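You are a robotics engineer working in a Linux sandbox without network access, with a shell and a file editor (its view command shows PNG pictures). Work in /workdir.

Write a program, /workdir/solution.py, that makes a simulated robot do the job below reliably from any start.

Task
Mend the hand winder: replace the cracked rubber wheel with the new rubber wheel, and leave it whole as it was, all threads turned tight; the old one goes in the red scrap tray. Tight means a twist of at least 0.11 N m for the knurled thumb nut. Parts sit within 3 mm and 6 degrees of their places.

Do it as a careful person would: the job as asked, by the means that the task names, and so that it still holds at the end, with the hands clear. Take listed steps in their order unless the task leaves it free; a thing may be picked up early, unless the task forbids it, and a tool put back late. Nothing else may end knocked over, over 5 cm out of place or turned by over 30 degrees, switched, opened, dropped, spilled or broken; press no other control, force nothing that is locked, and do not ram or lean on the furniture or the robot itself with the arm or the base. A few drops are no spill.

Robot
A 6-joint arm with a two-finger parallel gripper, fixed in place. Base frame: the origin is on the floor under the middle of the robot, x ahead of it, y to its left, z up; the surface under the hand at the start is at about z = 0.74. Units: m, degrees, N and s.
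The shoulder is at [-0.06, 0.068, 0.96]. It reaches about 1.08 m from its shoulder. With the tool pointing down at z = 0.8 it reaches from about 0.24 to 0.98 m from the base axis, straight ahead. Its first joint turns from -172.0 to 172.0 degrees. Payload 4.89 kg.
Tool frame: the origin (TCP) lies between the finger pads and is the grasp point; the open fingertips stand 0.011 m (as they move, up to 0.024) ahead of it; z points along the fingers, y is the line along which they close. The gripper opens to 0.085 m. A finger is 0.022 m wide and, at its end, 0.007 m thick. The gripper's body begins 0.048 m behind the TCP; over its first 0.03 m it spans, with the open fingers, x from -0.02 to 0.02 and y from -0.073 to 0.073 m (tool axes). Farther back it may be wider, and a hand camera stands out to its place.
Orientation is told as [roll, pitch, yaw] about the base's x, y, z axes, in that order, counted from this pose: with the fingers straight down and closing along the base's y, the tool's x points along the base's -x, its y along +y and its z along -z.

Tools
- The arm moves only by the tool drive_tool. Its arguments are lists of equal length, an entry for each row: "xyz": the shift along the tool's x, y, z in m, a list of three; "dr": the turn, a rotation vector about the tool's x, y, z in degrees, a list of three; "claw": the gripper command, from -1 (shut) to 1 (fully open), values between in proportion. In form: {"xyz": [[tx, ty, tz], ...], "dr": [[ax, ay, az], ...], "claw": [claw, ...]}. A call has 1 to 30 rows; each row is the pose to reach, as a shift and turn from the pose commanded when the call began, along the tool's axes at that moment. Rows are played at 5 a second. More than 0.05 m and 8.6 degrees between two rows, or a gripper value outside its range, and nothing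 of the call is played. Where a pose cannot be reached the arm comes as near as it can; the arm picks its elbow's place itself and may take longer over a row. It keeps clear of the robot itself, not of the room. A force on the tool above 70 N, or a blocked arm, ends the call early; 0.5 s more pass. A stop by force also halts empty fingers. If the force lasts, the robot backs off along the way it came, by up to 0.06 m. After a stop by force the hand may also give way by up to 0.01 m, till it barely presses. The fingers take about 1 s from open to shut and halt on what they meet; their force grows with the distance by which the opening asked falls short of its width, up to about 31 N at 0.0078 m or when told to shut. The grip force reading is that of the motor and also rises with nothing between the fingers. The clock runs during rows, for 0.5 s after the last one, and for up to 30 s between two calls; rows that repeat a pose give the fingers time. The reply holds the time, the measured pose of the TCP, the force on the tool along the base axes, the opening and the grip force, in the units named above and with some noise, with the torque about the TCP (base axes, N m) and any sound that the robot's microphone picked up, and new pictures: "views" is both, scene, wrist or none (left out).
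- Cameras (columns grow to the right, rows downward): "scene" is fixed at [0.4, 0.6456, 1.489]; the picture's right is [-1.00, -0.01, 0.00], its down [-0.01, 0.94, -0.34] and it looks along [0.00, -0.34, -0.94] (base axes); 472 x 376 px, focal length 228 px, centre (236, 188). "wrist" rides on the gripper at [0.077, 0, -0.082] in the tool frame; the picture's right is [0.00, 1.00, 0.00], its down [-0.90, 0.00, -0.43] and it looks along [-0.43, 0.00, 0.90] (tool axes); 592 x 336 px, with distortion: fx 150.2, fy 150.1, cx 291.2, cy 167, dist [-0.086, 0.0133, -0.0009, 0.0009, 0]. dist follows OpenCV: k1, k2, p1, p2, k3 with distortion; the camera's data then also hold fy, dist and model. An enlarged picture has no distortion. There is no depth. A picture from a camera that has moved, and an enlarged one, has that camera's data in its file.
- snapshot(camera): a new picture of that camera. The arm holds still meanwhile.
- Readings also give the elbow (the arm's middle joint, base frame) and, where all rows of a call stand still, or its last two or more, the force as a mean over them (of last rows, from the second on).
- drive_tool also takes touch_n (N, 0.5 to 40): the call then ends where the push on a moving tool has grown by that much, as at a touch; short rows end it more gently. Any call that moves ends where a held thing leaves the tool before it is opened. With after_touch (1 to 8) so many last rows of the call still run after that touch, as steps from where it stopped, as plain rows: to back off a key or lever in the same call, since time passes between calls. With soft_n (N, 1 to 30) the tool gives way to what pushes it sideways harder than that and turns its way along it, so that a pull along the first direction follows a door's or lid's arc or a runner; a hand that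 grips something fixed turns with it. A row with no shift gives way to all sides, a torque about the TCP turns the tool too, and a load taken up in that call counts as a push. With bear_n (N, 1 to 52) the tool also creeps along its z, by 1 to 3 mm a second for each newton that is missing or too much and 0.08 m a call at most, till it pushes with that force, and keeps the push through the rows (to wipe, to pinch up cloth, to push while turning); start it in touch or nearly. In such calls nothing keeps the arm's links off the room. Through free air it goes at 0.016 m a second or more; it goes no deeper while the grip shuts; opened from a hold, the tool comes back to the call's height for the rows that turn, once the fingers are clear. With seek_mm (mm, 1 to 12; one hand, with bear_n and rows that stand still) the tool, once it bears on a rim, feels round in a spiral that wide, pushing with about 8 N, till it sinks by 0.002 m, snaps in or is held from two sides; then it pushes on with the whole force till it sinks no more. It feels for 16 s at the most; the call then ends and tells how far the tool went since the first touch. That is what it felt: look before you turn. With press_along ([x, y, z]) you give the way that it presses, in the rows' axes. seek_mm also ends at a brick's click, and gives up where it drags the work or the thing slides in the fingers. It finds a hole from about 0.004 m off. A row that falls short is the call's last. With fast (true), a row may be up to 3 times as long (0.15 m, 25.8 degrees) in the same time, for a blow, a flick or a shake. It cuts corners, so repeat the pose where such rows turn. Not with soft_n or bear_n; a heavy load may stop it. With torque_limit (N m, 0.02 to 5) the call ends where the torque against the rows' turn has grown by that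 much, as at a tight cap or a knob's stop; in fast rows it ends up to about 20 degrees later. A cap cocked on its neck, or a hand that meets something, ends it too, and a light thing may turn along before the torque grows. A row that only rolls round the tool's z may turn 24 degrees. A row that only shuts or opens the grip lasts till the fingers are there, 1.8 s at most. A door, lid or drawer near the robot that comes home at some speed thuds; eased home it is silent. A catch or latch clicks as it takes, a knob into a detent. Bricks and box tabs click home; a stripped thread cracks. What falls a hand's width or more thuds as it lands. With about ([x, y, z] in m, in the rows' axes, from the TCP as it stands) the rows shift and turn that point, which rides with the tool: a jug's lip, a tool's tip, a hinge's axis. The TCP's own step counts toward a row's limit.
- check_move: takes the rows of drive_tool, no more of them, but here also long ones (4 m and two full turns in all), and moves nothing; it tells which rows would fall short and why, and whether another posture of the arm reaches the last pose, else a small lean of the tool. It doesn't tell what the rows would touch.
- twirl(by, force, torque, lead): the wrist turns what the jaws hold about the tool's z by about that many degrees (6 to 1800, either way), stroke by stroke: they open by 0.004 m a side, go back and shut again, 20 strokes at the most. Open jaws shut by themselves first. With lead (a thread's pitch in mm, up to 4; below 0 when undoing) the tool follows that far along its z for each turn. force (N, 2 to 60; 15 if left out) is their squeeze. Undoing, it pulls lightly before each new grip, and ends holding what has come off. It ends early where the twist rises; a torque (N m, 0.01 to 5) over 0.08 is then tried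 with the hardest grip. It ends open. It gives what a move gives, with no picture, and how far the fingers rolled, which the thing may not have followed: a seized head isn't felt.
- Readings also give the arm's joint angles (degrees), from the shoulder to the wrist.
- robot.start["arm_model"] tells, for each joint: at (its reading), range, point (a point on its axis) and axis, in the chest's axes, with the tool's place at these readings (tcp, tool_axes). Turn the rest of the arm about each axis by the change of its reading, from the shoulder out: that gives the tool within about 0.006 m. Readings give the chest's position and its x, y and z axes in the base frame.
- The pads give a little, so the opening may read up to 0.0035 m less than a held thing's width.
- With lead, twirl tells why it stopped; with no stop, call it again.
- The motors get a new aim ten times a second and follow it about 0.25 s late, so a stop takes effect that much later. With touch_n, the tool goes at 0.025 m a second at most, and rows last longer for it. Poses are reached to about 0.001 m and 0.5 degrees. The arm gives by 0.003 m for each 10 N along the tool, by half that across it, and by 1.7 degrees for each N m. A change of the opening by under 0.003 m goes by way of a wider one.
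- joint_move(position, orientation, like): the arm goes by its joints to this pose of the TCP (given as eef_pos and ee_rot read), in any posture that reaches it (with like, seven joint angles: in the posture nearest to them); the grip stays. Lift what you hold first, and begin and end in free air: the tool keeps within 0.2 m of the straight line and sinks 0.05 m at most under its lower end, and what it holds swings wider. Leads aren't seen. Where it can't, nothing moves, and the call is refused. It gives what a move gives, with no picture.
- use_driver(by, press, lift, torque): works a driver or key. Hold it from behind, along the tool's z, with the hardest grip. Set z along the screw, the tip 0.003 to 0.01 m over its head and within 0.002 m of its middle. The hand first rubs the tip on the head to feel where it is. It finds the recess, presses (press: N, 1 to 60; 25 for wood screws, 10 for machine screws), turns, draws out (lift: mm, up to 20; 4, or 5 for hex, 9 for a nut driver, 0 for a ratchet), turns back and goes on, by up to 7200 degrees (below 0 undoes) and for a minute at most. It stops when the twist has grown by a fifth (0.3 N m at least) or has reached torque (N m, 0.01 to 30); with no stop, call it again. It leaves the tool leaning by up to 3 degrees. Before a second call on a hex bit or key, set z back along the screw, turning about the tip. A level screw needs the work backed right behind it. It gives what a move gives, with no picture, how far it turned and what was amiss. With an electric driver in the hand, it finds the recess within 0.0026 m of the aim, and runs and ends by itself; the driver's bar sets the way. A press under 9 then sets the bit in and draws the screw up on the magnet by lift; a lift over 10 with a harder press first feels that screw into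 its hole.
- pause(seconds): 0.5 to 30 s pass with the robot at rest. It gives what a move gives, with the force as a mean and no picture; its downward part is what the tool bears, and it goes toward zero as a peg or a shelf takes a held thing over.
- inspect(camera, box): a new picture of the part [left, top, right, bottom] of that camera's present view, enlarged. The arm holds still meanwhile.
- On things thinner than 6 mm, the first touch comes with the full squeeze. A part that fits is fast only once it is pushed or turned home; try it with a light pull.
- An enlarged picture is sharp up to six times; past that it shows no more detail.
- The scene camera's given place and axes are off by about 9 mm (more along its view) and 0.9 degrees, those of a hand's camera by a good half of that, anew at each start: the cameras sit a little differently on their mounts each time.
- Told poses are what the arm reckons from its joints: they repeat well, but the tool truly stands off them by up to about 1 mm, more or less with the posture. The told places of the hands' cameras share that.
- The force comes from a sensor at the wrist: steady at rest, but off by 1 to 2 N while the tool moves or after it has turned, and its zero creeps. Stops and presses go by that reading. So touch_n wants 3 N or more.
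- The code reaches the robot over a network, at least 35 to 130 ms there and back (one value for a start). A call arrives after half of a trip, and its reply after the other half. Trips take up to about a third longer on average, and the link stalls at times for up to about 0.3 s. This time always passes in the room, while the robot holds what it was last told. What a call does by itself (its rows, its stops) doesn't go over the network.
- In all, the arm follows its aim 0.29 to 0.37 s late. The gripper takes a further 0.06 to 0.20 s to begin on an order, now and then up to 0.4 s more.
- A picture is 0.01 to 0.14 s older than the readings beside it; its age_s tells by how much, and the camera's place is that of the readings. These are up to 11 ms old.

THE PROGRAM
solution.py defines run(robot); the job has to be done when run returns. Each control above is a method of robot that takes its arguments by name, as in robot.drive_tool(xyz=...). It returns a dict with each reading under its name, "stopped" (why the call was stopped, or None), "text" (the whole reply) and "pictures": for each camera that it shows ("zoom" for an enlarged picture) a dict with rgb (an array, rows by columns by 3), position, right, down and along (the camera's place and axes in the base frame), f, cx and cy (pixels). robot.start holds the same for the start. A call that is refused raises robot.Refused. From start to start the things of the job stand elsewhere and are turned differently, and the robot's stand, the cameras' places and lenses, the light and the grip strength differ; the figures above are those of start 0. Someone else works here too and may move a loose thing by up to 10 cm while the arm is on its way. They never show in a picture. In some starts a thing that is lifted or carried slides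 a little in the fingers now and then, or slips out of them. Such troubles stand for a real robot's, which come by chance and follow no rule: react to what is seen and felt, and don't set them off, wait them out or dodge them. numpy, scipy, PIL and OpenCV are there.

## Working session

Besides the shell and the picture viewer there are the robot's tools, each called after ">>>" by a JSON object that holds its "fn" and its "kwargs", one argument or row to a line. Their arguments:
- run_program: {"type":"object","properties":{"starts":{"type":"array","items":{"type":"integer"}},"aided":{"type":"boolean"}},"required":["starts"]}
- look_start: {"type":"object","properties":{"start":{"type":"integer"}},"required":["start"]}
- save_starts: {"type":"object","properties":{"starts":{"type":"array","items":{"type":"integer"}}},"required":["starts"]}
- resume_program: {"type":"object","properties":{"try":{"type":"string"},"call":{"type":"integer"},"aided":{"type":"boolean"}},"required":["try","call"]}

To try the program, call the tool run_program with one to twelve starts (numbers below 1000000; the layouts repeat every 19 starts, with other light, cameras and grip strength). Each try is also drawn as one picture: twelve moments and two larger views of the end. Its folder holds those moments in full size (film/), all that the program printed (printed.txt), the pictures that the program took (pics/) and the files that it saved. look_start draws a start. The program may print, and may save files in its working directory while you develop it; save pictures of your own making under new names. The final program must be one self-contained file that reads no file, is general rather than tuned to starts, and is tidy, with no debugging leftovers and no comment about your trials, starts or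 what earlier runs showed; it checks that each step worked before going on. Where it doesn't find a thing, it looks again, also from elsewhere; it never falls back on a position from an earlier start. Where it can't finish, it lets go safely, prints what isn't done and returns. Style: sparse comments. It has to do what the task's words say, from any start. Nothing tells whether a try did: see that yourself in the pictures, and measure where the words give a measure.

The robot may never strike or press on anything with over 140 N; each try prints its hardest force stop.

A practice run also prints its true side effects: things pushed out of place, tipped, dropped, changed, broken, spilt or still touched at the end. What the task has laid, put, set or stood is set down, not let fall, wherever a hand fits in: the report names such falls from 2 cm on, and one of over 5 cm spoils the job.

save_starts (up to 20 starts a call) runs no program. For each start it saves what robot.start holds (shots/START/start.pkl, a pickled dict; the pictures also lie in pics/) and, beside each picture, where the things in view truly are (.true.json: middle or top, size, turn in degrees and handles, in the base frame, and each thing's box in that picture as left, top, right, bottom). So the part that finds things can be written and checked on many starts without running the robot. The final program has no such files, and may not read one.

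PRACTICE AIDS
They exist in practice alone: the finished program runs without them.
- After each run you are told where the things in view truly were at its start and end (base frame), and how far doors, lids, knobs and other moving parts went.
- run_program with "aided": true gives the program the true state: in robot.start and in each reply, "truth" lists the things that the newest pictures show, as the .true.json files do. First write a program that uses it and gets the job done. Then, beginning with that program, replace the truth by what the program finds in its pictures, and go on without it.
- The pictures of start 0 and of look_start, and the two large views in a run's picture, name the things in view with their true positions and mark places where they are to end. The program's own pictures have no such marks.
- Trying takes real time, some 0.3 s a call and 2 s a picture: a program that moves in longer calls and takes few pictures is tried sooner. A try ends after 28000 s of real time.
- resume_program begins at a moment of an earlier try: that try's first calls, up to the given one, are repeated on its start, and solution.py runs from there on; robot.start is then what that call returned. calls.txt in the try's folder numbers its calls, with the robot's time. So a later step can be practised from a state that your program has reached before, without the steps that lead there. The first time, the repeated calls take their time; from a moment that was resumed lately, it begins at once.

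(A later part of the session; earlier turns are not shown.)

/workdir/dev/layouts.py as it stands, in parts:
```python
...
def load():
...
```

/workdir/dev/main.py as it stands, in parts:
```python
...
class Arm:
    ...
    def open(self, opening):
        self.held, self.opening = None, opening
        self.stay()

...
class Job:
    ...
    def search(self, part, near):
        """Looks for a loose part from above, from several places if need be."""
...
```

```bash
cd /workdir; sed -n 950,1229p dev/main.py; cat dev/tail.py
```

```text
            over = top + spin(UP * yaw) @ [0.005, 0, 0]
            arm.go(self.grip_point(part, over) + UP * 0.012)
            self.lower(part, over, opening)
            arm.lean = 0
            arm.go(top + UP * 0.025)
        raise Retry(f"the {part.name} does not lie face up")

    def unscrew(self, top):
        """Undoes the nut by half turns until it follows a light pull."""
        arm = self.arm
        for _ in range(24):
            arm.grip(NUT)
            before = arm.position[2]
            arm.roll(self.facing + 87, self.on_spindle(top + NUT.hold + 0.0055), torque_limit=0.8)
            if arm.position[2] > before + 0.0028:
                return
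            arm.open(NUT.width + 0.009)
            top = min(top + PITCH / 2, NUT.seat + 0.007)
            arm.roll(self.facing - 87, self.on_spindle(top + NUT.hold))
        raise Unfinished("the thumb nut does not come off")

    def take_off(self, part):
        arm = self.arm
        arm.open(part.width + 0.01)
        if part is NUT:
            self.hover(self.spindle, self.facing - 87)
        else:
            self.hover_at_spindle()
        top = self.top_on_spindle(part)
        if top is None or top < part.seat + 0.0015:
            top = part.seat
        arm.go(self.on_spindle(top + part.hold), step=0.005, touch_n=6)
        if part is NUT:
            self.unscrew(top)
        else:
            arm.grip(part)
        self.mounted.remove(part)
        arm.go(self.on_spindle(SPINDLE_TIP + part.height + part.hold + 0.008), step=0.005)

    def fetch(self, part):
        if self.arm.held is not part:
            if part in self.mounted:
                self.take_off(part)
            else:
                self.pick_up(part)
        self.rise()

    def lower(self, part, top, opening):
        """Lowers the held part until it stands, and lets go."""
        arm = self.arm
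        goal = self.grip_point(part, top)
        if arm.move(goal + UP * 0.008, step=0.005, touch_n=4):
            arm.move(goal - UP * 0.006, step=0.001, touch_n=3)
        if arm.position[2] > goal[2] + 0.012:
            raise Retry(f"something is in the way of the {part.name}")
        arm.open(opening)
        self.bench.loose[part] = top
        self.sightings.pop(part, None)

    def lay(self, part, top, opening):
        self.lower(part, top, opening)
        self.rise()
        if not self.look_at(part):
            self.search(part, top)

    def set_aside(self, part, lean=0):
        top = self.bench.parking_place(self.arm.position) + UP * part.height
        grasp = self.grasp_for(part, top, [lean])
        self.approach(top, grasp)
        self.lay(part, top, grasp.opening)

    def park(self, part):
        if part not in self.bench.loose or self.bench.height(self.bench.loose[part], part):
            self.fetch(part)
            self.set_aside(part)

    def find_scrap_tray(self):
        for distance, turn in ((0.05, 0), (0.2, 0), (0.1, 80), (0.1, -80)):
            self.fly(self.toward_robot(self.spindle, distance), self.facing + turn)
            if SCRAP in self.bench.note(self.eyes.wide()):
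                return
        raise Unfinished("the scrap tray was not found")

    def scrap_tray_stayed(self):
        """Whether the scrap tray stands where it was last seen; if not, it is sought anew."""
        centre = self.bench.trays[SCRAP][0]
        score, seen, _ = fit_tray(self.eyes.wide(), SCRAP, centre)
        if score > TRAY_SURE and apart(seen, centre) < 0.01:
            return True
        self.find_scrap_tray()
        return False

    def is_scrapped(self, part):
        if not self.scrap_tray_stayed():
            self.search(part, self.bench.trays[SCRAP][0])
        return tray_inset(SCRAP, *self.bench.trays[SCRAP], self.bench.loose[part]) > 0.013

    def scrap(self, part):
        if SCRAP not in self.bench.trays:
            self.find_scrap_tray()
        # A part that fell into the tray is set down anew, unless the fingers find no room there.
        if part in self.bench.loose and len(self.failed_at(self.bench.loose[part])) > 1 and self.is_scrapped(part):
            return
        for count in range(6):
            self.fetch(part)
            top = self.bench.trays[SCRAP][0] + UP * (TRAY_FLOOR + part.height)
            grasp = self.grasp_for(part, top)
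            self.approach(top, grasp)
            if count > 2 or self.scrap_tray_stayed():
                self.lay(part, top, grasp.opening)
                if self.is_scrapped(part):
                    return
        raise Retry(f"the {part.name} is not in the scrap tray")

    def check_scrap(self, part):
        if part in self.bench.loose:
            self.search(part, self.bench.loose[part])
            if self.is_scrapped(part):
                return
        self.scrap(part)

    def offset_in_hand(self, part):
        """How far the held part seems off the middle of the grip; sliding down shows that way too."""
        centred = self.arm.position - UP * part.hold
        view = self.eyes.zoom(centred, 0.025)
        sightings = [detect(view, part, centred, 0.026, axes=hand_axes(self.arm.yaw, tilt)) for tilt in (0, 10, -10)]
        score, seen = sightings[0]
        square = score > 0.4 and score == max(score for score, _ in sightings)
        return (seen - centred) * (score > 0.4), square

    def thread_on(self, part):
        """Carries a part to the spindle and feels its bore onto it."""
        arm = self.arm
        for tolerance in (0.0018, 0.0024, 0.003, None):
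            self.fetch(part)
            if part is NUT:
                self.hover(self.spindle, self.facing + 87)
            else:
                self.hover_at_spindle()
            offset, square = self.offset_in_hand(part)
            if tolerance is None or (square and apart(offset, 0) < tolerance):
                break
            self.set_aside(part)
        entry = self.on_spindle(SPINDLE_TIP + part.height + part.hold) - offset
        arm.move(entry + UP * 0.002, step=0.004, touch_n=4)
        arm.stay(3, bear_n=5 if part is NUT else 8, seek_mm=4)
        if arm.position[2] > entry[2] - 0.003:
            self.rise()
            self.set_aside(part)
            raise Retry(f"the {part.name} did not go onto the spindle")
        self.mounted.append(part)

    def mount(self, part):
        arm = self.arm
        if part not in self.mounted:
            self.thread_on(part)
            arm.open(part.width + 0.009)
        for push in (8, 15, None):
            self.hover_at_spindle()
            top = self.top_on_spindle(part)
            if top is not None and abs(top - part.seat) < 0.0035:
                return
            if top is None or push is None:
                raise Retry(f"the {part.name} is not seen on its seat")
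            arm.open(0.012)
            arm.move(self.on_spindle(part.seat + FINGERTIP - 0.004), step=0.002, touch_n=push)

    def snug(self):
        """Turns the held nut on in small steps, lets go and returns the twist that it bore."""
        arm = self.arm
        arm.open(NUT.width + 0.009)
        if arm.yaw < self.facing - 50:
            arm.roll(self.facing)
        idle = arm.twist(3)
        arm.grip(NUT)
        twists = [idle]
        for step in range(14):
            arm.play([0 * UP] * 2, [3 * UP] * 2)
            twists.append(arm.reading["ft_torque"][2])
            loaded = max(np.mean(twists[-2:]), twists[-1] - 0.03)
            if loaded - idle > TIGHT + 0.035 or (step > 3 and loaded - idle < 0.04):
                break
        arm.open(NUT.width + 0.009)
        return loaded - arm.twist(4)

    def screw_on(self, part):
        arm = self.arm
        if part not in self.mounted:
            self.thread_on(part)
            arm.roll(self.facing - 87, torque_limit=0.35)
        else:
            self.hover(self.spindle, self.facing + 87)
        for _ in range(30):
            arm.open(part.width + 0.009)
            arm.roll(self.facing + 87)
            top = self.top_on_spindle(part)
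            if top is None:
                raise Retry("the thumb nut is not seen on the spindle")
            goal = self.on_spindle(top + part.hold)
            if np.linalg.norm(goal - arm.position) > 0.001:
                arm.go(goal, step=0.005)
            arm.grip(part)
            if top > part.seat + 1.3 * PITCH:
                runs_free = arm.roll(self.facing - 87, goal - UP * PITCH / 2, torque_limit=0.35)
            else:
                runs_free = arm.roll(self.facing - 87, step=6.5, torque_limit=0.07)
            if not runs_free and top > part.seat + 3 * PITCH:
                self.take_off(part)
                self.set_aside(part)
                raise Retry("the thumb nut jammed above its seat")
            if not runs_free and self.snug() >= TIGHT:
                return
        raise Unfinished("the thumb nut does not come tight")

    def recover(self, part):
        """Gets the hand clear after a mishap and finds out where the part now is."""
        arm = self.arm
        lost = arm.position
        if not arm.held or part in self.mounted:
            arm.open(part.width + 0.01)
        self.rise()
        if arm.held or self.spare is None:
            return
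        if part in self.mounted:
            self.mounted.remove(part)
            lost = self.spindle
        lost = self.bench.loose.get(part, lost)
        if apart(lost, self.spindle) < 0.02:
            self.hover_at_spindle()
            if self.top_on_spindle(part) is not None:
                self.mounted.append(part)
                return
        self.search(part, lost)

    def attempt(self, step, part):
        for count in range(10):
            try:
                if count:
                    self.recover(part)
                return step(part)
            except Retry as trouble:
                print(f"Trying again: {trouble}.")
        raise Unfinished("it failed too often")

    def withdraw(self):
        """Lets go of what the hand holds, on the spindle or on the table, and goes clear."""
        arm = self.arm
        if arm.held and arm.held not in self.mounted:
            self.rise()
            self.set_aside(arm.held)
        arm.open(max(arm.opening, 0.04))
        self.soar()


def run(robot):
    job = Job(robot)
    steps = [
        ("find the winder", lambda part: job.measure_winder(), NUT),
        ("find the new wheel", job.find_spare, NEW_WHEEL),
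        ("take off the thumb nut", job.park, NUT),
        ("take off the bobbin", job.park, BOBBIN),
        ("put the cracked wheel in the scrap tray", job.scrap, OLD_WHEEL),
        ("fit the new wheel", job.mount, NEW_WHEEL),
        ("refit the bobbin", job.mount, BOBBIN),
        ("turn the thumb nut tight", job.screw_on, NUT),
        ("check the scrap tray", job.check_scrap, OLD_WHEEL),
    ]
    try:
        while steps:
            job.attempt(*steps[0][1:])
            steps.pop(0)
        print("The winder is mended.")
    except Exception as trouble:
        print(f"Stopped: {trouble}. Not done: {', '.join(name for name, _, _ in steps)}.")
    for _ in range(3):
        try:
            job.withdraw()
            break
        except (Unfinished, Retry, robot.Refused) as trouble:
            print(f"The hand is not clear yet: {trouble}.")


# ---- development logging (not part of the final program)
import pickle as _pickle, time as _time, traceback as _tb
_plain_run = run
_LOG = None
_N = [0]
_JOBS = []
_VIEWS = {}
_DROP = 0
_MAXDROPS = 6
_HIGH = 0.25
_RNG = None
_PROBE = False


def _fmt(v):
    if isinstance(v, Part): return v.name
    if isinstance(v, Tray): return 'SCRAP' if v is SCRAP else 'SPARES'
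    if isinstance(v, View): return 'view%s' % v.picture.get('call', '')
    if isinstance(v, (tuple, list)): return '(' + ', '.join(_fmt(x) for x in v[:8]) + ')'
    if isinstance(v, np.ndarray): return str(np.round(v, 4).tolist()) if v.size < 10 else 'array'
    if isinstance(v, (float, np.floating)): return '%.4g' % v
    if isinstance(v, (Job, Arm, Eyes, Bench, Change)) or callable(v): return ''
    return str(v)


def _log(*a):
    print(*a, file=_LOG, flush=True)


def _trace(owner, name):
    f = owner[name] if isinstance(owner, dict) else getattr(owner, name)
    def g(*a, **k):
        head = '%s(%s)' % (name, ', '.join(x for x in map(_fmt, a) if x))
        if owner is Job: _log('>', head)
        if name in ('detect', 'fit_tray') and a[0].picture.get('call') not in _VIEWS:
            p = dict(a[0].picture); p['rgb'] = cv2.imencode('.png', p['rgb'])[1]
            _VIEWS[p.get('call')] = dict(picture=p, tool=a[0].tool, error=_JOBS[0].eyes.error, what=_fmt(a[1]), near=a[2], half=a[3:4], tcp=_JOBS[0].arm.position, held=bool(_JOBS[0].arm.held))
        try:
            r = f(*a, **k)
        except Exception as e:
            _log('!', head, repr(e))
            if not isinstance(e, (Retry, Unfinished)): _log(_tb.format_exc())
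            raise
        if name == 'survey':
            p = dict(r.view.picture); p['rgb'] = cv2.imencode('.png', p['rgb'])[1]
            _VIEWS[p.get('call')] = dict(picture=p, tool=r.view.tool, error=_JOBS[0].eyes.error, what='survey', near=r.points.mean((0, 1)), half=(), tcp=_JOBS[0].arm.position, held=False)
            return r
        if r is not None and name != 'change': _log('=', head, '->', _fmt(r))
        return r
    if isinstance(owner, dict): owner[name] = g
    else: setattr(owner, name, g)


class _Spy:
    def __init__(s, robot):
        s.r = robot; s.start = robot.start; s.Refused = robot.Refused; s.T = {}; s.drops = 0
    def __getattr__(s, name):
        def call(**k):
            dropped = False
            if _DROP and name == 'drive_tool' and _JOBS and _JOBS[0].arm.held and _JOBS[0].arm.held not in _JOBS[0].mounted and not _JOBS[0].arm.lean:
                way = np.linalg.norm(k['xyz'][-1]) + np.linalg.norm(k['dr'][-1]) / 1500
                if _RNG.random() < _DROP * way * (1.5 if _JOBS[0].arm.held is NUT else 0.6) and s.drops < _MAXDROPS:
                    i = _RNG.integers(len(k['xyz'])); n = min(i + 3, len(k['xyz'])); s.drops += 1
                    c = k['claw'][0]
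                    k = dict(xyz=k['xyz'][:n], dr=k['dr'][:n], claw=k['claw'][:i] + [0.0] * (n - i)); dropped = True
                    if _RNG.random() < _HIGH:
                        k = dict(xyz=[[0, 0, -.03], [0, 0, -.06]] + (np.array(k['xyz']) - [0, 0, .06]).tolist(), dr=[[0, 0, 0]] * 2 + k['dr'], claw=[c, c] + k['claw'])
                    _log('DROP', _JOBS[0].arm.held.name)
            o = getattr(s.r, name)(**k); _N[0] += 1
            if dropped: o['stopped'] = 'the held thing left the tool'
            if 'eef_pos' in o:
                opts = {a: b for a, b in k.items() if a not in ('xyz', 'dr', 'claw')}
                _log('   #%d t%.0f n%d' % (_N[0], o['time_s'], len(k.get('xyz', []))), o['eef_pos'], o['ee_rot'], 'F', o['ft_force'], 'Tz', o['ft_torque'][2], 'w', o['width'], opts or '', (o['stopped'] or '')[:70], [x[:12] for x in o if x.startswith('out of')] or '', [o[x] for x in o if 'sound' in x or 'heard' in x] or '')
            for p in (o.get('pictures') or {}).values():
                p['call'] = _N[0]; p['truth'] = o.get('truth')
            for t in o.get('truth') or []:
                if t['name'][:4] in ('knur', 'bras', 'crac', 'new ', 'red ', 'blue') and 'centre' in t:
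                    v = (t['centre'], t.get('tilt'))
                    if s.T.get(t['name']) != v: _log('      truth', t['name'], t['centre'], 'tilt', t.get('tilt'), 'yaw', t.get('yaw'))
                    s.T[t['name']] = v
            return o
        return call


def run(robot):
    global _LOG, _RNG
    _RNG = np.random.default_rng(int(abs(robot.start['eef_pos'][0]) * 1e4))
    _LOG = open('log.txt', 'w')
    for n in list(vars(Job)):
        if n[0] != '_' and n not in ('on_spindle', 'altitude', 'soar', 'in_reach', 'grip_point', 'rise', 'toward_robot', 'rests', 'hover_at_spindle', 'fetch', 'failed_at') and callable(getattr(Job, n)): _trace(Job, n)
    _trace(Eyes, 'calibrate'); _trace(Bench, 'tipping_place'); _trace(Change, 'patch'); _trace(Change, 'lengthwise')
    ro = Change.rules_out
    def rules_out(s, top):
        near = s.seen & (abs(s.offsets(top)) < 0.016); _log('fresh', _fmt(top), _fmt(s.amount[near].mean() if near.any() else -1.0)); return ro(s, top)
    Change.rules_out = rules_out
    for n in ('detect', 'fit_tray'): _trace(globals(), n)
    if _PROBE:
        att = Job.attempt
        def probe(s, step, part):
            att(s, step, part)
            if s.before and part not in s.mounted[2:] and len(s.mounted) < 3:
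                s.arm.open(0.04); s.hover_at_spindle()
                for p in (OLD_WHEEL, NEW_WHEEL, BOBBIN, NUT):
                    r = s.top_on_spindle(p)
                    _log('PROBE', [m.name for m in s.mounted], p.name, r)
        Job.attempt = probe
    jobs = _JOBS
    init = Job.__init__
    def keep(s, r): init(s, r); jobs.append(s)
    Job.__init__ = keep
    try:
        _plain_run(_Spy(robot))
    except Exception:
        _log(_tb.format_exc()); print(_tb.format_exc()[-600:])
    j = jobs[0]
    _log('error', _fmt(j.eyes.error), 'spindle', _fmt(j.spindle), 'cpu', _time.process_time())
    _pickle.dump(_VIEWS, open('views.pkl', 'wb'))
    if j.bench is not None:
        b = j.bench
        cv2.imwrite('map.png', np.uint8(np.dstack([(b.room < 0) * 160, b.bare * 110, np.clip(b.height(b.points) * 8000, 0, 255)]))[::-1])
```

```bash
cd /workdir; n=$(grep -n '> screw_on' runs/032_start5005/log.txt | head -1 | cut -d: -f1); sed -n "$((n-14)),$((n+125))p" runs/032_start5005/log.txt | cut -c1-230; tail -1 runs/032_start5005/log.txt
```

```text
> offset_in_hand(bobbin)
= detect(view196, bobbin, [0.2853, 0.6673, 0.8183], 0.026) -> (0.8728, [0.2855, 0.6673, 0.8183])
= detect(view196, bobbin, [0.2853, 0.6673, 0.8183], 0.026) -> (0.7476, [0.2852, 0.6674, 0.8183])
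= detect(view196, bobbin, [0.2853, 0.6673, 0.8183], 0.026) -> (0.6466, [0.2853, 0.6674, 0.8183])
= offset_in_hand(bobbin) -> ([0.0002, 0.0, 0.0], True)
   #197 t330 n5 [0.2844, 0.6667, 0.8184] [0.0, 0.0, 179.9] F [-0.4, 0.4, 0.1] Tz 0.02 w 0.0249 {'touch_n': 4}   
   #198 t334 n3 [0.2837, 0.6666, 0.7941] [0.0, -0.4, 179.9] F [-0.6, -0.2, 1.0] Tz 0.01 w 0.0249 {'bear_n': 8, 'seek_mm': 4} stopped in row 3: it sank and bears again, or is held from two sides;   
   #199 t336 n2 [0.2837, 0.6665, 0.794] [0.0, -0.4, 179.9] F [-0.4, 0.0, 0.0] Tz 0.01 w 0.0343    
> hover([0.2846, 0.6667, 0.7397], 180)
   #200 t337 n6 [0.2841, 0.667, 0.8514] [0.2, 0.1, 179.9] F [-0.5, 0.3, -1.0] Tz -0.01 w 0.0343    
> top_on_spindle(bobbin)
= detect(view201, bobbin, [0.2846, 0.6667, 0.7805], 0.022, 0.00025) -> (0.8914, [0.2842, 0.6666, 0.7805])
= top_on_spindle(bobbin) -> 0.0416
> attempt(thumb nut)
> screw_on(thumb nut)
> thread_on(thumb nut)
> pick_up(thumb nut)
> grasp_for(thumb nut, [0.2849, 0.5703, 0.7547], (0, 14, -14))
= grasp_for(thumb nut, [0.2849, 0.5703, 0.7547], (0, 14, -14)) -> (179.9, 0, 0.04)
   #202 t339 n2 [0.284, 0.667, 0.8514] [0.2, 0.1, 179.9] F [-0.7, -0.2, -0.8] Tz -0.02 w 0.0405    
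> approach([0.2849, 0.5703, 0.7547], (179.9, 0, 0.04))
> hover([0.2849, 0.5703, 0.9637], 179.9)
   #203 t340 n5 [0.285, 0.5703, 0.8512] [-0.1, 0.1, 179.9] F [0.0, 0.4, -0.2] Tz 0.01 w 0.0405    
> look_at(thumb nut)
= detect(view204, thumb nut, [0.2849, 0.5703, 0.7547], 0.045, 0.0004) -> (0.8558, [0.2847, 0.5706, 0.7547])
= look_at(thumb nut) -> True
   #205 t345 n18 [0.284, 0.5712, 0.7666] [0.0, 0.1, 179.9] F [-0.1, -0.5, 0.0] Tz 0.0 w 0.0405 {'touch_n': 5}   
   #206 t347 n2 [0.2849, 0.5707, 0.767] [0.0, 0.1, 179.9] F [0.0, -0.4, -0.2] Tz 0.0 w 0.026    
   #207 t348 n1 [0.2849, 0.5707, 0.767] [0.0, 0.1, 179.9] F [0.2, -0.6, -0.1] Tz 0.0 w 0.026    
   #208 t349 n4 [0.2849, 0.5708, 0.7943] [0.0, 0.1, 179.9] F [0.2, -0.5, -1.1] Tz -0.01 w 0.026    
> hover([0.2846, 0.6667, 0.7397], 177)
   #209 t352 n8 [0.2849, 0.6664, 0.8323] [-0.2, -0.3, 179.9] F [-0.4, 0.0, -0.6] Tz -0.01 w 0.026    
   #210 t352 n2 [0.2848, 0.6664, 0.8319] [0.0, 0.0, 176.9] F [-0.8, -0.6, -0.5] Tz 0.0 w 0.026    
> offset_in_hand(thumb nut)
= detect(view211, thumb nut, [0.2848, 0.6664, 0.8199], 0.026) -> (0.6785, [0.2852, 0.6664, 0.8199])
= detect(view211, thumb nut, [0.2848, 0.6664, 0.8199], 0.026) -> (0.5484, [0.2852, 0.6665, 0.82])
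= detect(view211, thumb nut, [0.2848, 0.6664, 0.8199], 0.026) -> (0.5046, [0.2842, 0.6664, 0.82])
= offset_in_hand(thumb nut) -> ([0.0004, 0.0, -0.0], True)
   #212 t354 n4 [0.284, 0.6672, 0.8209] [0.0, 0.0, 176.9] F [0.7, 0.8, -0.5] Tz 0.01 w 0.026 {'touch_n': 4}   
   #213 t358 n3 [0.2839, 0.6668, 0.814] [-0.1, 0.1, 176.4] F [0.2, 0.7, 0.1] Tz 0.01 w 0.026 {'bear_n': 5, 'seek_mm': 4} stopped in row 3: it sank and bears again, or is held from two sides;   
   #214 t361 n11 [0.285, 0.6669, 0.8135] [-0.1, -0.2, 3.6] F [-4.2, 2.0, -2.9] Tz 0.3 w 0.026 {'torque_limit': 0.35} stopped in row 10: the torque grew by the amount asked; the commanded   
   #215 t363 n2 [0.285, 0.6668, 0.8135] [-0.1, -0.2, 4.0] F [-4.3, 1.4, -2.7] Tz 0.32 w 0.0348    
   #216 t366 n11 [0.285, 0.6667, 0.8134] [0.1, 0.2, 176.8] F [0.0, 0.5, 0.2] Tz -0.01 w 0.0348    
> top_on_spindle(thumb nut)
= detect(view217, thumb nut, [0.2846, 0.6667, 0.7957], 0.022, 0.00025) -> (0.7874, [0.2784, 0.6669, 0.7957])
= detect(view217, thumb nut, [0.2846, 0.6667, 0.8007], 0.022, 0.00025) -> (0.8285, [0.2835, 0.6669, 0.8007])
= top_on_spindle(thumb nut) -> 0.06219
   #218 t367 n2 [0.285, 0.6668, 0.8135] [0.0, 0.2, 176.8] F [0.4, 0.7, 0.6] Tz 0.0 w 0.026    
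   #219 t368 n1 [0.285, 0.6668, 0.8135] [0.1, 0.2, 176.8] F [0.7, 0.7, 0.5] Tz 0.01 w 0.026    
   #220 t372 n11 [0.2838, 0.6668, 0.8129] [0.0, -0.1, 2.6] F [-6.5, 2.5, -2.9] Tz 0.36 w 0.026 {'torque_limit': 0.35}   
   #221 t373 n2 [0.2847, 0.6664, 0.8131] [0.0, -0.1, 3.1] F [-5.0, 0.9, -2.5] Tz 0.35 w 0.0352    
   #222 t376 n11 [0.2847, 0.6663, 0.8136] [0.1, 0.0, 176.8] F [-0.2, -0.1, 0.3] Tz 0.0 w 0.0352    
> top_on_spindle(thumb nut)
= detect(view223, thumb nut, [0.2846, 0.6667, 0.7957], 0.022, 0.00025) -> (0.7841, [0.2791, 0.6669, 0.7957])
= detect(view223, thumb nut, [0.2846, 0.6667, 0.8007], 0.022, 0.00025) -> (0.8236, [0.2841, 0.6668, 0.8007])
= top_on_spindle(thumb nut) -> 0.06154
   #224 t378 n2 [0.2847, 0.6667, 0.8137] [0.0, 0.0, 176.8] F [0.0, 2.0, 0.3] Tz -0.02 w 0.0264    
   #225 t379 n1 [0.2847, 0.6667, 0.8137] [0.0, 0.0, 176.8] F [0.1, 2.2, 0.5] Tz -0.01 w 0.0264    
   #226 t382 n11 [0.2844, 0.6667, 0.8132] [0.0, 0.0, 4.3] F [-4.5, 1.4, -2.9] Tz 0.32 w 0.0264 {'torque_limit': 0.35} stopped in row 10: the torque grew by the amount asked; the commanded   
> take_off(thumb nut)
   #227 t383 n2 [0.2844, 0.6667, 0.8132] [0.0, 0.0, 4.3] F [-4.8, 1.2, -3.0] Tz 0.35 w 0.0363    
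> hover([0.2846, 0.6667, 0.7397], 2.989)
   #228 t385 n5 [0.2845, 0.6671, 0.8516] [0.0, 0.0, 4.3] F [-4.8, 0.9, -3.4] Tz 0.32 w 0.0363    
   #229 t386 n2 [0.2845, 0.6671, 0.8515] [0.0, 0.0, 3.3] F [-4.6, 1.2, -3.3] Tz 0.32 w 0.0363    
> top_on_spindle(thumb nut)
= detect(view230, thumb nut, [0.2846, 0.6667, 0.7957], 0.022, 0.00025) -> (0.8747, [0.2875, 0.667, 0.7957])
= detect(view230, thumb nut, [0.2846, 0.6667, 0.8007], 0.022, 0.00025) -> (0.932, [0.2844, 0.6666, 0.8007])
= top_on_spindle(thumb nut) -> 0.06061
   #231 t388 n9 [0.2843, 0.6664, 0.8126] [0.0, 0.0, 3.3] F [0.0, -0.1, 0.6] Tz 0.02 w 0.0363 {'touch_n': 6}   
> unscrew(0.06061)
   #232 t390 n2 [0.2843, 0.6668, 0.8128] [0.1, 0.0, 3.3] F [-0.2, 1.6, 0.9] Tz 0.03 w 0.0264    
   #233 t391 n1 [0.2843, 0.6668, 0.8128] [0.1, 0.0, 3.3] F [-0.2, 1.5, 1.2] Tz 0.02 w 0.0264    
   #234 t394 n11 [0.2846, 0.6667, 0.8133] [0.0, 0.0, 176.8] F [6.0, 2.2, -8.1] Tz -0.33 w 0.0264 {'torque_limit': 0.8}   
   #235 t396 n2 [0.2846, 0.6667, 0.8133] [0.0, 0.0, 176.8] F [4.8, -0.6, 2.6] Tz -0.33 w 0.0352    
   #236 t399 n11 [0.2848, 0.6667, 0.813] [-0.2, -0.1, 3.0] F [-0.1, 0.5, -0.3] Tz 0.01 w 0.0352    
   #237 t401 n2 [0.2848, 0.6668, 0.8131] [-0.2, 0.0, 3.0] F [-0.1, 1.0, -0.2] Tz 0.04 w 0.026    
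   #238 t402 n1 [0.2848, 0.6668, 0.8131] [-0.2, 0.0, 3.0] F [0.0, 0.7, -0.4] Tz 0.04 w 0.026    
   #239 t405 n11 [0.2843, 0.6668, 0.8134] [-0.2, -0.2, 177.3] F [3.9, 3.3, -6.7] Tz -0.37 w 0.026 {'torque_limit': 0.8}   
   #240 t406 n2 [0.2843, 0.6668, 0.8134] [-0.2, -0.2, 177.4] F [5.1, -1.2, 3.2] Tz -0.36 w 0.0348    
   #241 t409 n11 [0.2849, 0.6664, 0.8137] [-0.1, -0.1, 2.5] F [0.1, -0.2, 0.6] Tz 0.0 w 0.0348    
   #242 t411 n2 [0.2852, 0.6669, 0.8137] [0.0, -0.1, 2.6] F [0.2, 0.2, 0.3] Tz 0.0 w 0.026    
   #243 t412 n1 [0.2852, 0.6669, 0.8137] [0.0, -0.1, 2.6] F [0.2, 0.3, 0.4] Tz 0.01 w 0.026    
   #244 t415 n11 [0.2852, 0.6661, 0.8185] [0.0, -0.3, 177.1] F [4.7, -0.8, 1.9] Tz -0.35 w 0.026 {'torque_limit': 0.8}   
   #245 t417 n3 [0.2846, 0.6664, 0.8263] [0.0, -0.3, 177.1] F [4.7, -1.4, 1.9] Tz -0.34 w 0.026    
> set_aside(thumb nut)
> grasp_for(thumb nut, [0.2846, 0.5707, 0.7547], (0))
= grasp_for(thumb nut, [0.2846, 0.5707, 0.7547], (0)) -> (177.1, 0, 0.04)
> approach([0.2846, 0.5707, 0.7547], (177.1, 0, 0.04))
> hover([0.2846, 0.5707, 0.9067], 177.1)
   #246 t418 n2 [0.2846, 0.6667, 0.8323] [0.2, 0.2, 177.1] F [4.6, -1.6, 1.5] Tz -0.36 w 0.026    
   #247 t420 n8 [0.2844, 0.5709, 0.7944] [0.1, 0.2, 177.1] F [4.6, -1.1, 1.6] Tz -0.32 w 0.026    
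> lay(thumb nut, [0.2846, 0.5707, 0.7547], 0.04)
> lower(thumb nut, [0.2846, 0.5707, 0.7547], 0.04)
   #248 t422 n5 [0.2845, 0.5709, 0.7747] [0.0, 0.1, 177.1] F [0.1, 0.2, 0.5] Tz 0.0 w 0.026 {'touch_n': 4}   
   #249 t424 n15 [0.285, 0.5703, 0.7674] [0.0, 0.1, 177.1] F [0.0, -0.4, -0.1] Tz 0.0 w 0.026 {'touch_n': 3} stopped in row 10: the force on the tool changed by as much as was ask  
   #250 t426 n2 [0.2851, 0.5703, 0.7674] [-0.2, -0.3, 177.1] F [-0.1, -0.1, -0.3] Tz -0.01 w 0.04    
   #251 t428 n9 [0.2851, 0.5702, 0.8511] [-0.2, -0.3, 177.1] F [0.3, -0.8, -0.4] Tz -0.03 w 0.04    
> look_at(thumb nut)
= detect(view252, thumb nut, [0.2846, 0.5707, 0.7547], 0.045, 0.0004) -> (0.8389, [0.2859, 0.5701, 0.7547])
= look_at(thumb nut) -> True
! screw_on(thumb nut) Retry('the thumb nut jammed above its seat')
> recover(thumb nut)
   #253 t430 n2 [0.2851, 0.5702, 0.8511] [-0.2, -0.3, 177.1] F [0.6, -0.8, -0.4] Tz -0.02 w 0.0361    
> search(thumb nut, [0.2859, 0.5701, 0.7547])
> change(thumb nut)
> survey()
   #254 t431 n2 [0.2851, 0.5702, 0.8511] [-0.2, -0.3, 177.1] F [0.5, -1.0, -0.6] Tz -0.02 w 0.0851    
> fly([0.2527, 0.5719, 0.7497], 89.99)
   #255 t434 n9 [0.2859, 0.5699, 1.0801] [-0.2, -0.3, 177.1] F [-0.4, -0.6, -0.5] Tz -0.02 w 0.0851    
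   #256 t437 n13 [0.2529, 0.5714, 1.0801] [-0.3, 0.1, 89.8] F [-1.0, -0.1, -0.6] Tz 0.1 w 0.0851    
> find_face(thumb nut, [0.2859, 0.5701, 0.7547], 0.3)
= fit_tray(view258, SCRAP, [0.2564, 0.494, 0.7397]) -> (0.8627, [0.4184, 0.533, 0.7397], 0)
= fit_tray(view258, SPARES, [0.2564, 0.494, 0.7397]) -> (0.8934, [0.1184, 0.533, 0.7397], 0)
= detect(view259, thumb nut, [0.2859, 0.5701, 0.7547], 0.125, 0.0006) -> (0.8323, [0.2861, 0.5699, 0.7547])
fresh [0.2861, 0.5699, 0.7547] 0.8943
= find_face(thumb nut, [0.2859, 0.5701, 0.7547], 0.3) -> True
> screw_on(thumb nut)
> thread_on(thumb nut)
> pick_up(thumb nut)
> grasp_for(thumb nut, [0.2861, 0.5699, 0.7547], (0, 14, -14))
= grasp_for(thumb nut, [0.2861, 0.5699, 0.7547], (0, 14, -14)) -> (89.8, 0, 0.04)
   #260 t440 n2 [0.2529, 0.5714, 1.0801] [-0.2, 0.1, 89.9] F [-1.2, 0.0, -0.7] Tz 0.09 w 0.0407    
> approach([0.2861, 0.5699, 0.7547], (89.8, 0, 0.04))
> hover([0.2861, 0.5699, 0.9637], 89.8)
> fly([0.2861, 0.5699, 0.8517], 89.8)
   #261 t441 n3 [0.2862, 0.57, 1.079] [-0.2, 0.1, 89.9] F [-1.5, -0.4, -1.1] Tz 0.09 w 0.0407    
   #262 t444 n11 [0.2854, 0.5702, 0.8516] [0.2, -0.2, 89.9] F [-1.2, 0.1, -0.3] Tz 0.09 w 0.0407    
> look_at(thumb nut)
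= detect(view263, thumb nut, [0.2861, 0.5699, 0.7547], 0.045, 0.0004) -> (0.9081, [0.2859, 0.5702, 0.7547])
= look_at(thumb nut) -> True
   #264 t448 n18 [0.2854, 0.5706, 0.7673] [0.2, -0.2, 89.9] F [-0.5, -0.5, 0.0] Tz 0.01 w 0.0407 {'touch_n': 5}   
   #265 t449 n2 [0.2853, 0.5706, 0.7675] [0.2, -0.2, 89.9] F [-0.4, 0.0, 0.3] Tz 0.01 w 0.026    
   #266 t450 n1 [0.2853, 0.5706, 0.7675] [0.2, -0.2, 89.9] F [-0.4, -0.3, 0.4] Tz 0.02 w 0.026    
   #267 t452 n4 [0.285, 0.5701, 0.7943] [-0.2, 0.1, 89.9] F [-0.7, -0.5, -1.9] Tz -0.01 w 0.026    
> hover([0.2846, 0.6667, 0.7397], 177)
   #268 t454 n8 [0.2847, 0.6674, 0.8313] [0.1, -0.1, 89.9] F [0.0, -0.4, -0.8] Tz 0.01 w 0.026    
   #269 t456 n7 [0.285, 0.6676, 0.831] [0.2, -0.2, 176.6] F [1.4, -0.5, -0.4] Tz -0.12 w 0.026    
> offset_in_hand(thumb nut)
= detect(view270, thumb nut, [0.285, 0.6676, 0.819], 0.026) -> (0.7081, [0.2857, 0.6677, 0.819])
= detect(view270, thumb nut, [0.285, 0.6676, 0.819], 0.026) -> (0.5754, [0.2856, 0.6678, 0.8191])
error [0.0007, -0.0024, 0.0089, 0.0171, 0.1261, -0.2895] spindle [0.2846, 0.6667, 0.7397] cpu 24.134295492
```

```bash
cd /workdir; cat > dev/drift.py <<'E'
import re,glob,sys,numpy as np
pat=re.compile(r'#(\d+) t\d+ n(\d+) \[(.*?)\] \[(.*?)\] F \[(.*?)\] Tz (\S+) w (\S+) ?(.*)')
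out=[]
for f in sorted(glob.glob('runs/0[23]*/log.txt')):
    prev=None; d=[];F=[]
    for l in open(f):
        m=pat.search(l)
        if not m: continue
        yaw=float(m[4].split(',')[2]); tz=float(m[6]); w=float(m[7]); opts=m[8].strip(); Fv=np.array(eval(m[5]))
        if prev and int(m[2])==11 and w>0.033 and not opts and abs(abs((yaw-prev[0]+180)%360-180)-174)<3:
            s=np.sign((yaw-prev[0]+180)%360-180)
            d.append(-(tz-prev[1])*s); F.append(np.linalg.norm(Fv-prev[2]))
        prev=(yaw,tz,Fv)
    if d: out.append((np.median(d),np.std(d),np.median(F),f.split('/')[1]))
out.sort()
print(len(out))
for o in out[:6]+out[-12:]: print('%.3f sd %.3f F %.1f %s'%o)
print(np.percentile([o[0] for o in out],[5,25,50,75,95]), np.std([o[0] for o in out]))
E
python3 dev/drift.py; grep -n -B12 -A6 'stopped on its way' runs/032_start5003/log.txt | cut -c1-220 | head -50
```

```text
86
-0.240 sd 0.013 F 5.0 021_start51
-0.240 sd 0.018 F 4.5 023_start122
-0.220 sd 0.014 F 4.6 021_start62
-0.210 sd 0.009 F 2.1 020_start44
-0.140 sd 0.018 F 9.1 031_start171
-0.135 sd 0.012 F 3.5 023_start112
0.120 sd 0.011 F 3.2 023_start119
0.120 sd 0.014 F 2.7 021_start47
0.125 sd 0.012 F 3.4 031_start119
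0.130 sd 0.013 F 3.2 029_start119
0.140 sd 0.012 F 5.8 029_start134
0.165 sd 0.020 F 1.8 020_start50
0.170 sd 0.016 F 3.9 032_start5010
0.180 sd 0.014 F 4.5 032_start5012
0.180 sd 0.014 F 1.8 031_start2281
0.210 sd 0.010 F 2.1 032_start5008
0.290 sd 0.008 F 6.3 022_start103
0.340 sd 0.014 F 5.6 032_start5005
[-0.13875 -0.03     0.02     0.07875  0.1775 ] 0.10244568796798713
258-> mount(new wheel)
259-> thread_on(new wheel)
260-> pick_up(new wheel)
261-> grasp_for(new wheel, [0.2006, 0.666, 0.7524], (0, 14, -14))
262-= grasp_for(new wheel, [0.2006, 0.666, 0.7524], (0, 14, -14)) -> (119.1, -14, 0.044)
263-   #161 t309 n2 [0.3827, 0.531, 1.0801] [0.0, -0.4, 90.6] F [-0.4, -0.5, 0.9] Tz -0.01 w 0.0444    
264-> approach([0.2006, 0.666, 0.7524], (119.1, -14, 0.044))
265-> hover([0.2259, 0.6205, 0.9611], 119.1)
266-> fly([0.2259, 0.6205, 0.8524], 119.1)
267-   #162 t311 n5 [0.3041, 0.5755, 1.0797] [-0.2, 0.2, 104.7] F [0.0, -0.1, 0.5] Tz -0.01 w 0.0444    
268-   #163 t312 n5 [0.2252, 0.6199, 1.081] [0.0, 0.0, 119.2] F [-0.1, 0.0, 0.1] Tz -0.02 w 0.0444    
269-   #164 t319 n11 [0.2259, 0.6202, 0.9376] [0.3, -0.2, 119.2] F [0.6, -0.4, 0.8] Tz 0.04 w 0.044 {'touch_n': 8} stopped in row 7: the force on the tool changed by as much as was aske  
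270:! hover([0.2259, 0.6205, 0.9611], 119.1) Retry('the hand was stopped on its way')
271:! approach([0.2006, 0.666, 0.7524], (119.1, -14, 0.044)) Retry('the hand was stopped on its way')
272:! pick_up(new wheel) Retry('the hand was stopped on its way')
273:! thread_on(new wheel) Retry('the hand was stopped on its way')
274:! mount(new wheel) Retry('the hand was stopped on its way')
275-> recover(new wheel)
276-   #165 t321 n2 [0.2258, 0.6202, 0.9377] [0.2, -0.2, 119.2] F [-0.1, -0.2, 0.3] Tz 0.0 w 0.04    
277-> search(new wheel, [0.2006, 0.666, 0.7524])
278-> change(new wheel)
279-> survey()
280-   #166 t322 n2 [0.228, 0.6208, 0.9376] [0.2, -0.3, 119.2] F [4.9, 1.5, -0.9] Tz 0.06 w 0.0836    
```

```bash
cd /workdir; ls runs/032_start5003 runs/032_start5003/film; sed -n 236,258p runs/032_start5003/log.txt | cut -c1-200;  sed -n 280,330p runs/032_start5003/log.txt | cut -c1-200; ls runs/032_start5003/pics | sed -n 30,50p
```

```text
runs/032_start5003:
calls.txt
film
film.png
log.txt
map.png
pics
printed.txt
solution.py
views.pkl

runs/032_start5003/film:
00_0s.png
01_24s.png
02_57s.png
03_93s.png
04_119s.png
05_151s.png
06_191s.png
07_241s.png
08_303s.png
09_439s.png
10_542s.png
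11_644s.png
   #150 t292 n19 [0.2781, 0.614, 0.7665] [0.1, -0.1, -179.8] F [-0.5, 0.1, 0.3] Tz 0.01 w 0.0436 {'touch_n': 5}   
   #151 t294 n2 [0.2781, 0.614, 0.7665] [0.1, -0.1, -179.3] F [-0.5, 0.1, 0.2] Tz -0.01 w 0.0208    
   #152 t295 n1 [0.2781, 0.614, 0.7666] [0.1, -0.1, -179.3] F [-0.7, 0.0, 0.5] Tz -0.01 w 0.0208    
! pick_up(new wheel) Retry('the fingers missed the new wheel')
! thread_on(new wheel) Retry('the fingers missed the new wheel')
! mount(new wheel) Retry('the fingers missed the new wheel')
> recover(new wheel)
   #153 t296 n2 [0.2781, 0.614, 0.7665] [0.1, -0.1, -179.3] F [-0.5, 0.1, 0.1] Tz -0.01 w 0.0396    
   #154 t299 n9 [0.2783, 0.6134, 0.8523] [0.1, -0.1, -179.3] F [-0.8, 0.2, -0.3] Tz 0.0 w 0.0396    
> search(new wheel, [0.2784, 0.6135, 0.7524])
> change(new wheel)
> survey()
   #155 t300 n2 [0.2783, 0.6135, 0.8522] [0.1, -0.2, -179.3] F [-0.6, 0.2, -0.4] Tz 0.0 w 0.0852    
> fly([0.3825, 0.5314, 0.7504], 90.48)
   #156 t303 n9 [0.2782, 0.6125, 1.0807] [-0.1, 0.0, -179.3] F [-0.4, 0.5, -0.3] Tz -0.02 w 0.0852    
   #157 t306 n14 [0.3828, 0.5309, 1.0801] [0.0, -0.4, 90.6] F [-0.5, -0.3, 0.7] Tz -0.01 w 0.0852    
> find_face(new wheel, [0.2784, 0.6135, 0.7524], 0.3)
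= fit_tray(view159, SCRAP, [0.3827, 0.4565, 0.7404]) -> (0.8682, [0.4457, 0.4925, 0.7404], 60)
= fit_tray(view159, SPARES, [0.3827, 0.4565, 0.7404]) -> (0.9644, [0.2687, 0.4835, 0.7404], 0)
= detect(view160, new wheel, [0.2784, 0.6135, 0.7524], 0.125, 0.0006) -> (0.9273, [0.2006, 0.666, 0.7524])
fresh [0.2006, 0.666, 0.7524] 0.8419
= find_face(new wheel, [0.2784, 0.6135, 0.7524], 0.3) -> True
> mount(new wheel)
   #166 t322 n2 [0.228, 0.6208, 0.9376] [0.2, -0.3, 119.2] F [4.9, 1.5, -0.9] Tz 0.06 w 0.0836    
> fly([0.3825, 0.5314, 0.7504], 90.48)
   #167 t324 n6 [0.227, 0.6208, 1.0805] [-0.3, -0.1, 119.2] F [-0.1, 0.0, 0.0] Tz 0.01 w 0.0848    
   #168 t326 n5 [0.3046, 0.5764, 1.0812] [-0.1, 0.3, 104.9] F [-0.8, 0.2, 0.3] Tz 0.0 w 0.0848    
   #169 t328 n5 [0.3822, 0.5316, 1.0805] [0.1, 0.1, 90.5] F [-0.3, 0.0, 0.3] Tz 0.0 w 0.0848    
> find_face(new wheel, [0.2006, 0.666, 0.7524], 0.3)
= fit_tray(view171, SCRAP, [0.3821, 0.458, 0.7404]) -> (0.8704, [0.4481, 0.494, 0.7404], 60)
= fit_tray(view171, SPARES, [0.3821, 0.458, 0.7404]) -> (0.9628, [0.2681, 0.482, 0.7404], 0)
= detect(view172, new wheel, [0.2006, 0.666, 0.7524], 0.125, 0.0006) -> (0.9323, [0.2005, 0.6659, 0.7524])
fresh [0.2005, 0.6659, 0.7524] 0.8532
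= find_face(new wheel, [0.2006, 0.666, 0.7524], 0.3) -> True
> mount(new wheel)
> thread_on(new wheel)
> pick_up(new wheel)
> grasp_for(new wheel, [0.2005, 0.6659, 0.7524], (0, 14, -14))
= grasp_for(new wheel, [0.2005, 0.6659, 0.7524], (0, 14, -14)) -> (-24.92, 14, 0.044)
   #173 t330 n2 [0.3822, 0.5316, 1.0805] [0.1, 0.2, 90.5] F [-0.3, -0.1, 0.5] Tz 0.0 w 0.0448    
> approach([0.2005, 0.6659, 0.7524], (-24.92, 14, 0.044))
> hover([0.2477, 0.644, 0.9611], -24.92)
> fly([0.2477, 0.644, 0.8524], -24.92)
   #174 t333 n9 [0.3148, 0.5877, 1.0798] [-0.1, 0.0, 32.9] F [0.2, -1.5, 2.2] Tz -0.01 w 0.0448    
   #175 t335 n9 [0.2478, 0.6447, 1.0812] [0.0, -0.2, -25.1] F [0.4, -2.8, 3.8] Tz -0.02 w 0.0448    
   #176 t346 n11 [0.2478, 0.645, 0.8523] [0.0, -0.2, -25.0] F [0.0, 0.5, 0.1] Tz 0.0 w 0.0448 {'touch_n': 8}   
   #177 t348 n3 [0.2236, 0.6552, 0.8524] [0.1, 14.2, -25.0] F [0.4, 0.1, 0.1] Tz -0.01 w 0.0448 {'touch_n': 8}   
> look_at(new wheel)
= detect(view178, new wheel, [0.2005, 0.6659, 0.7524], 0.045, 0.0004) -> (0.9864, [0.2011, 0.6654, 0.7524])
= look_at(new wheel) -> True
   #179 t352 n19 [0.2042, 0.6642, 0.767] [0.1, 14.2, -25.0] F [-0.2, 0.3, 0.2] Tz 0.02 w 0.0448 {'touch_n': 5}   
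   #180 t354 n2 [0.2042, 0.6642, 0.7671] [0.1, 14.2, -25.0] F [0.0, 0.3, 0.5] Tz 0.01 w 0.03    
   #181 t355 n1 [0.2042, 0.6642, 0.7671] [0.1, 14.2, -25.0] F [-0.2, 0.3, 0.3] Tz 0.01 w 0.03    
> set_aside(new wheel, 14)
> grasp_for(new wheel, [0.2544, 0.5809, 0.7524], (14))
= grasp_for(new wheel, [0.2544, 0.5809, 0.7524], (14)) -> (-46.5, 14, 0.044)
> approach([0.2544, 0.5809, 0.7524], (-46.5, 14, 0.044))
> hover([0.2804, 0.5535, 0.9041], -46.5)
   #182 t358 n8 [0.2215, 0.656, 0.8444] [0.2, 14.2, -25.0] F [-0.4, 0.5, -0.6] Tz -0.01 w 0.03    
   #183 t359 n3 [0.2464, 0.6443, 0.821] [0.0, 0.0, -25.1] F [-0.8, -0.5, -0.6] Tz 0.03 w 0.03    
   #184 t361 n7 [0.2885, 0.5739, 0.8203] [0.0, 0.0, -25.1] F [-0.3, 0.0, -0.4] Tz 0.02 w 0.03    
   #185 t363 n4 [0.2883, 0.574, 0.82] [0.0, 0.0, -46.1] F [-0.2, -0.6, 0.0] Tz 0.01 w 0.03    
   #186 t364 n4 [0.2809, 0.554, 0.7955] [0.0, 0.0, -46.1] F [0.2, -0.4, 0.4] Tz -0.01 w 0.03    
   #187 t366 n3 [0.2617, 0.5728, 0.7946] [0.2, 13.8, -46.0] F [0.4, 0.2, -0.2] Tz 0.02 w 0.03 {'touch_n': 8}   
> lay(new wheel, [0.2544, 0.5809, 0.7524], 0.044)
> lower(new wheel, [0.2544, 0.5809, 0.7524], 0.044)
   #188 t368 n6 [0.2564, 0.5786, 0.7749] [-0.3, 14.0, -46.2] F [-0.1, 0.0, -0.1] Tz -0.02 w 0.03 {'touch_n': 4}   
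   #189 t371 n16 [0.2565, 0.5787, 0.7669] [-0.2, 14.0, -46.2] F [-0.2, 0.0, 0.4] Tz 0.02 w 0.03 {'touch_n': 3} stopped in row 10: the force on the tool changed by as much as was ask  
   #190 t372 n2 [0.2565, 0.5787, 0.7669] [-0.3, 14.0, -46.2] F [-0.1, 0.0, 0.5] Tz 0.02 w 0.0436    
   #191 t375 n9 [0.2713, 0.5635, 0.8526] [0.2, 13.8, -46.0] F [-0.2, -0.1, -0.5] Tz -0.02 w 0.0436    
   #192 t376 n3 [0.2905, 0.5442, 0.852] [0.1, 0.1, -46.0] F [-0.5, -0.1, -0.5] Tz 0.02 w 0.0436    
> look_at(new wheel)
= detect(view193, new wheel, [0.2544, 0.5809, 0.7524], 0.045, 0.0004) -> (0.9861, [0.2542, 0.5814, 0.7524])
= look_at(new wheel) -> True
038_zoom.png
044_zoom.json
044_zoom.png
137_zoom.json
137_zoom.png
143_zoom.json
143_zoom.png
157_zoom.json
157_zoom.png
161_zoom.json
161_zoom.png
170_wrist.json
170_wrist.png
176_zoom.json
176_zoom.png
177_wrist.json
177_wrist.png
182_zoom.json
182_zoom.png
192_zoom.json
192_zoom.png
```

```bash
cd /workdir; python3 -c "
from PIL import Image
a=Image.open('runs/032_start5003/film/08_303s.png').convert('RGB'); b=Image.open('runs/032_start5003/map.png').convert('RGB').resize((602,602),0)
print(a.size)
s=602/a.size[1]; a=a.resize((int(a.size[0]*s),602))
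o=Image.new('RGB',(a.size[0]+602,602)); o.paste(a,(0,0)); o.paste(b,(a.size[0],0)); o.save('v/s5003.png')"; tail -1 runs/032_start5003/log.txt; python3 - <<'E'
import json,glob
for f in glob.glob('/workdir/shots/6/pics/*scene*.true.json')+glob.glob('/workdir/shots/6/*scene*.true.json'):
    for t in json.load(open(f)) if isinstance(json.load(open(f)),list) else json.load(open(f)).get('things',[]):
        print({k:v for k,v in t.items() if k not in('box',)})
E
```

```text
(640, 400)
error [-0.0014, 0.001, 0.0043, -0.5493, 0.1494, -0.2207] spindle [0.4344, 0.6169, 0.7404] cpu 10.080399196
{'name': 'new rubber wheel', 'centre': [0.28, 0.614, 0.748], 'size': [0.03, 0.03, 0.012], 'yaw': -86.0, 'tilt': 8, 'foot_top_z': [0.74, 0.756]}
{'name': 'brass bobbin', 'centre': [0.434, 0.617, 0.775], 'size': [0.025, 0.025, 0.012], 'yaw': 0.0, 'tilt': 0, 'foot_top_z': [0.769, 0.78]}
{'name': 'knurled thumb nut', 'centre': [0.434, 0.617, 0.788], 'size': [0.026, 0.026, 0.015], 'yaw': 0.0, 'tilt': 0, 'foot_top_z': [0.781, 0.796]}
{'name': 'cracked rubber wheel', 'centre': [0.434, 0.617, 0.763], 'size': [0.03, 0.03, 0.012], 'yaw': 0.0, 'tilt': 0, 'foot_top_z': [0.757, 0.769]}
{'name': 'red scrap tray', 'top': [0.445, 0.491, 0.744], 'size': [0.1, 0.08], 'yaw': -122.0}
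{'name': 'red scrap tray', 'centre': [0.445, 0.491, 0.752], 'size': [0.11, 0.09, 0.024], 'yaw': 58.0, 'tilt': 0, 'foot_top_z': [0.74, 0.764]}
{'name': 'blue spares tray', 'centre': [0.269, 0.482, 0.748], 'size': [0.1, 0.085, 0.016], 'yaw': 0.0, 'tilt': 0, 'foot_top_z': [0.74, 0.756]}
{'name': 'winder reel', 'centre': [0.5, 0.631, 0.779], 'size': [0.03, 0.03, 0.054], 'yaw': 180.0, 'tilt': 0, 'foot_top_z': [0.752, 0.806]}
{'name': 'winder crank', 'centre': [0.366, 0.617, 0.764], 'handles': [[0.335, 0.617, 0.786]], 'moves': 'turns', 'axis': [0.0, 0.0, 1.0], 'pivot': [0.369, 0.617, 0.762], 'now': 0.0, 'shut_open': [0.0, 360.0]}
```

View /workdir/v/s5003.png

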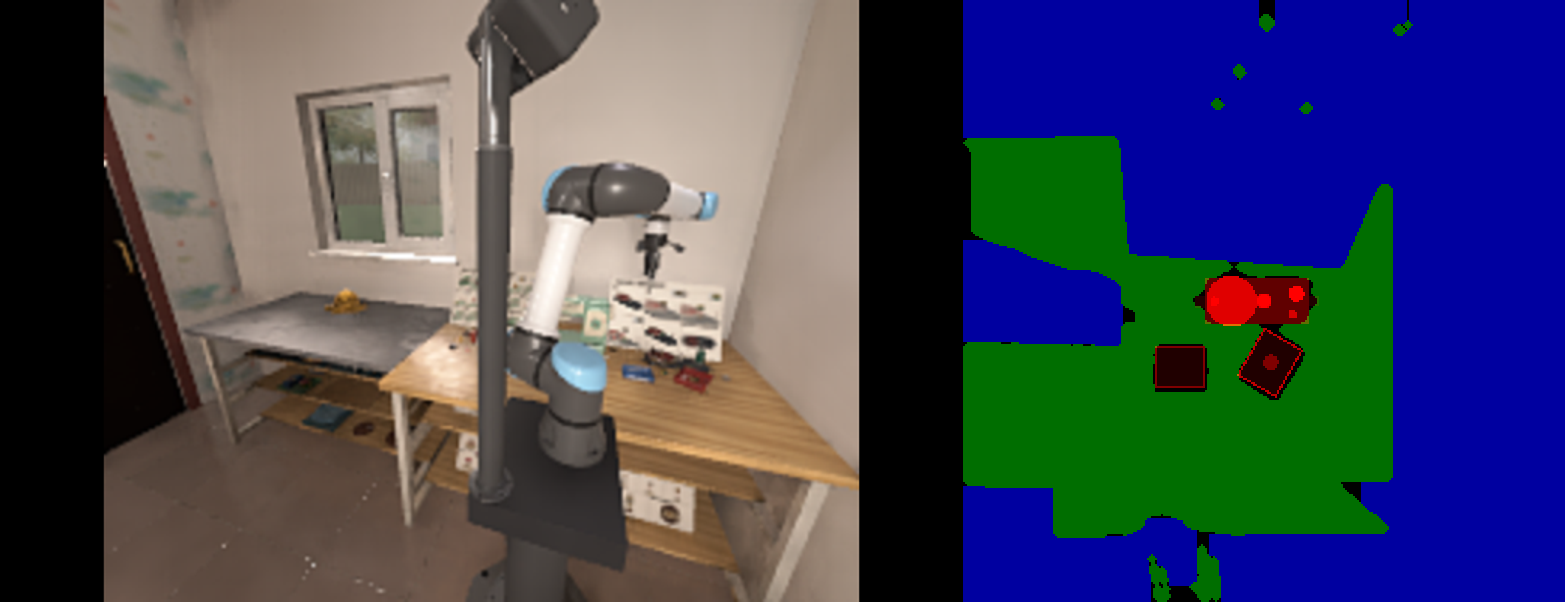

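```bash
cd /workdir; python3 -c "
from PIL import Image
a=Image.open('runs/032_start5003/pics/177_wrist.png').convert('RGB'); a=a.resize((a.size[0]*2,a.size[1]*2),3); a.save('v/s5003b.png')"
```

```text
(no output)
```

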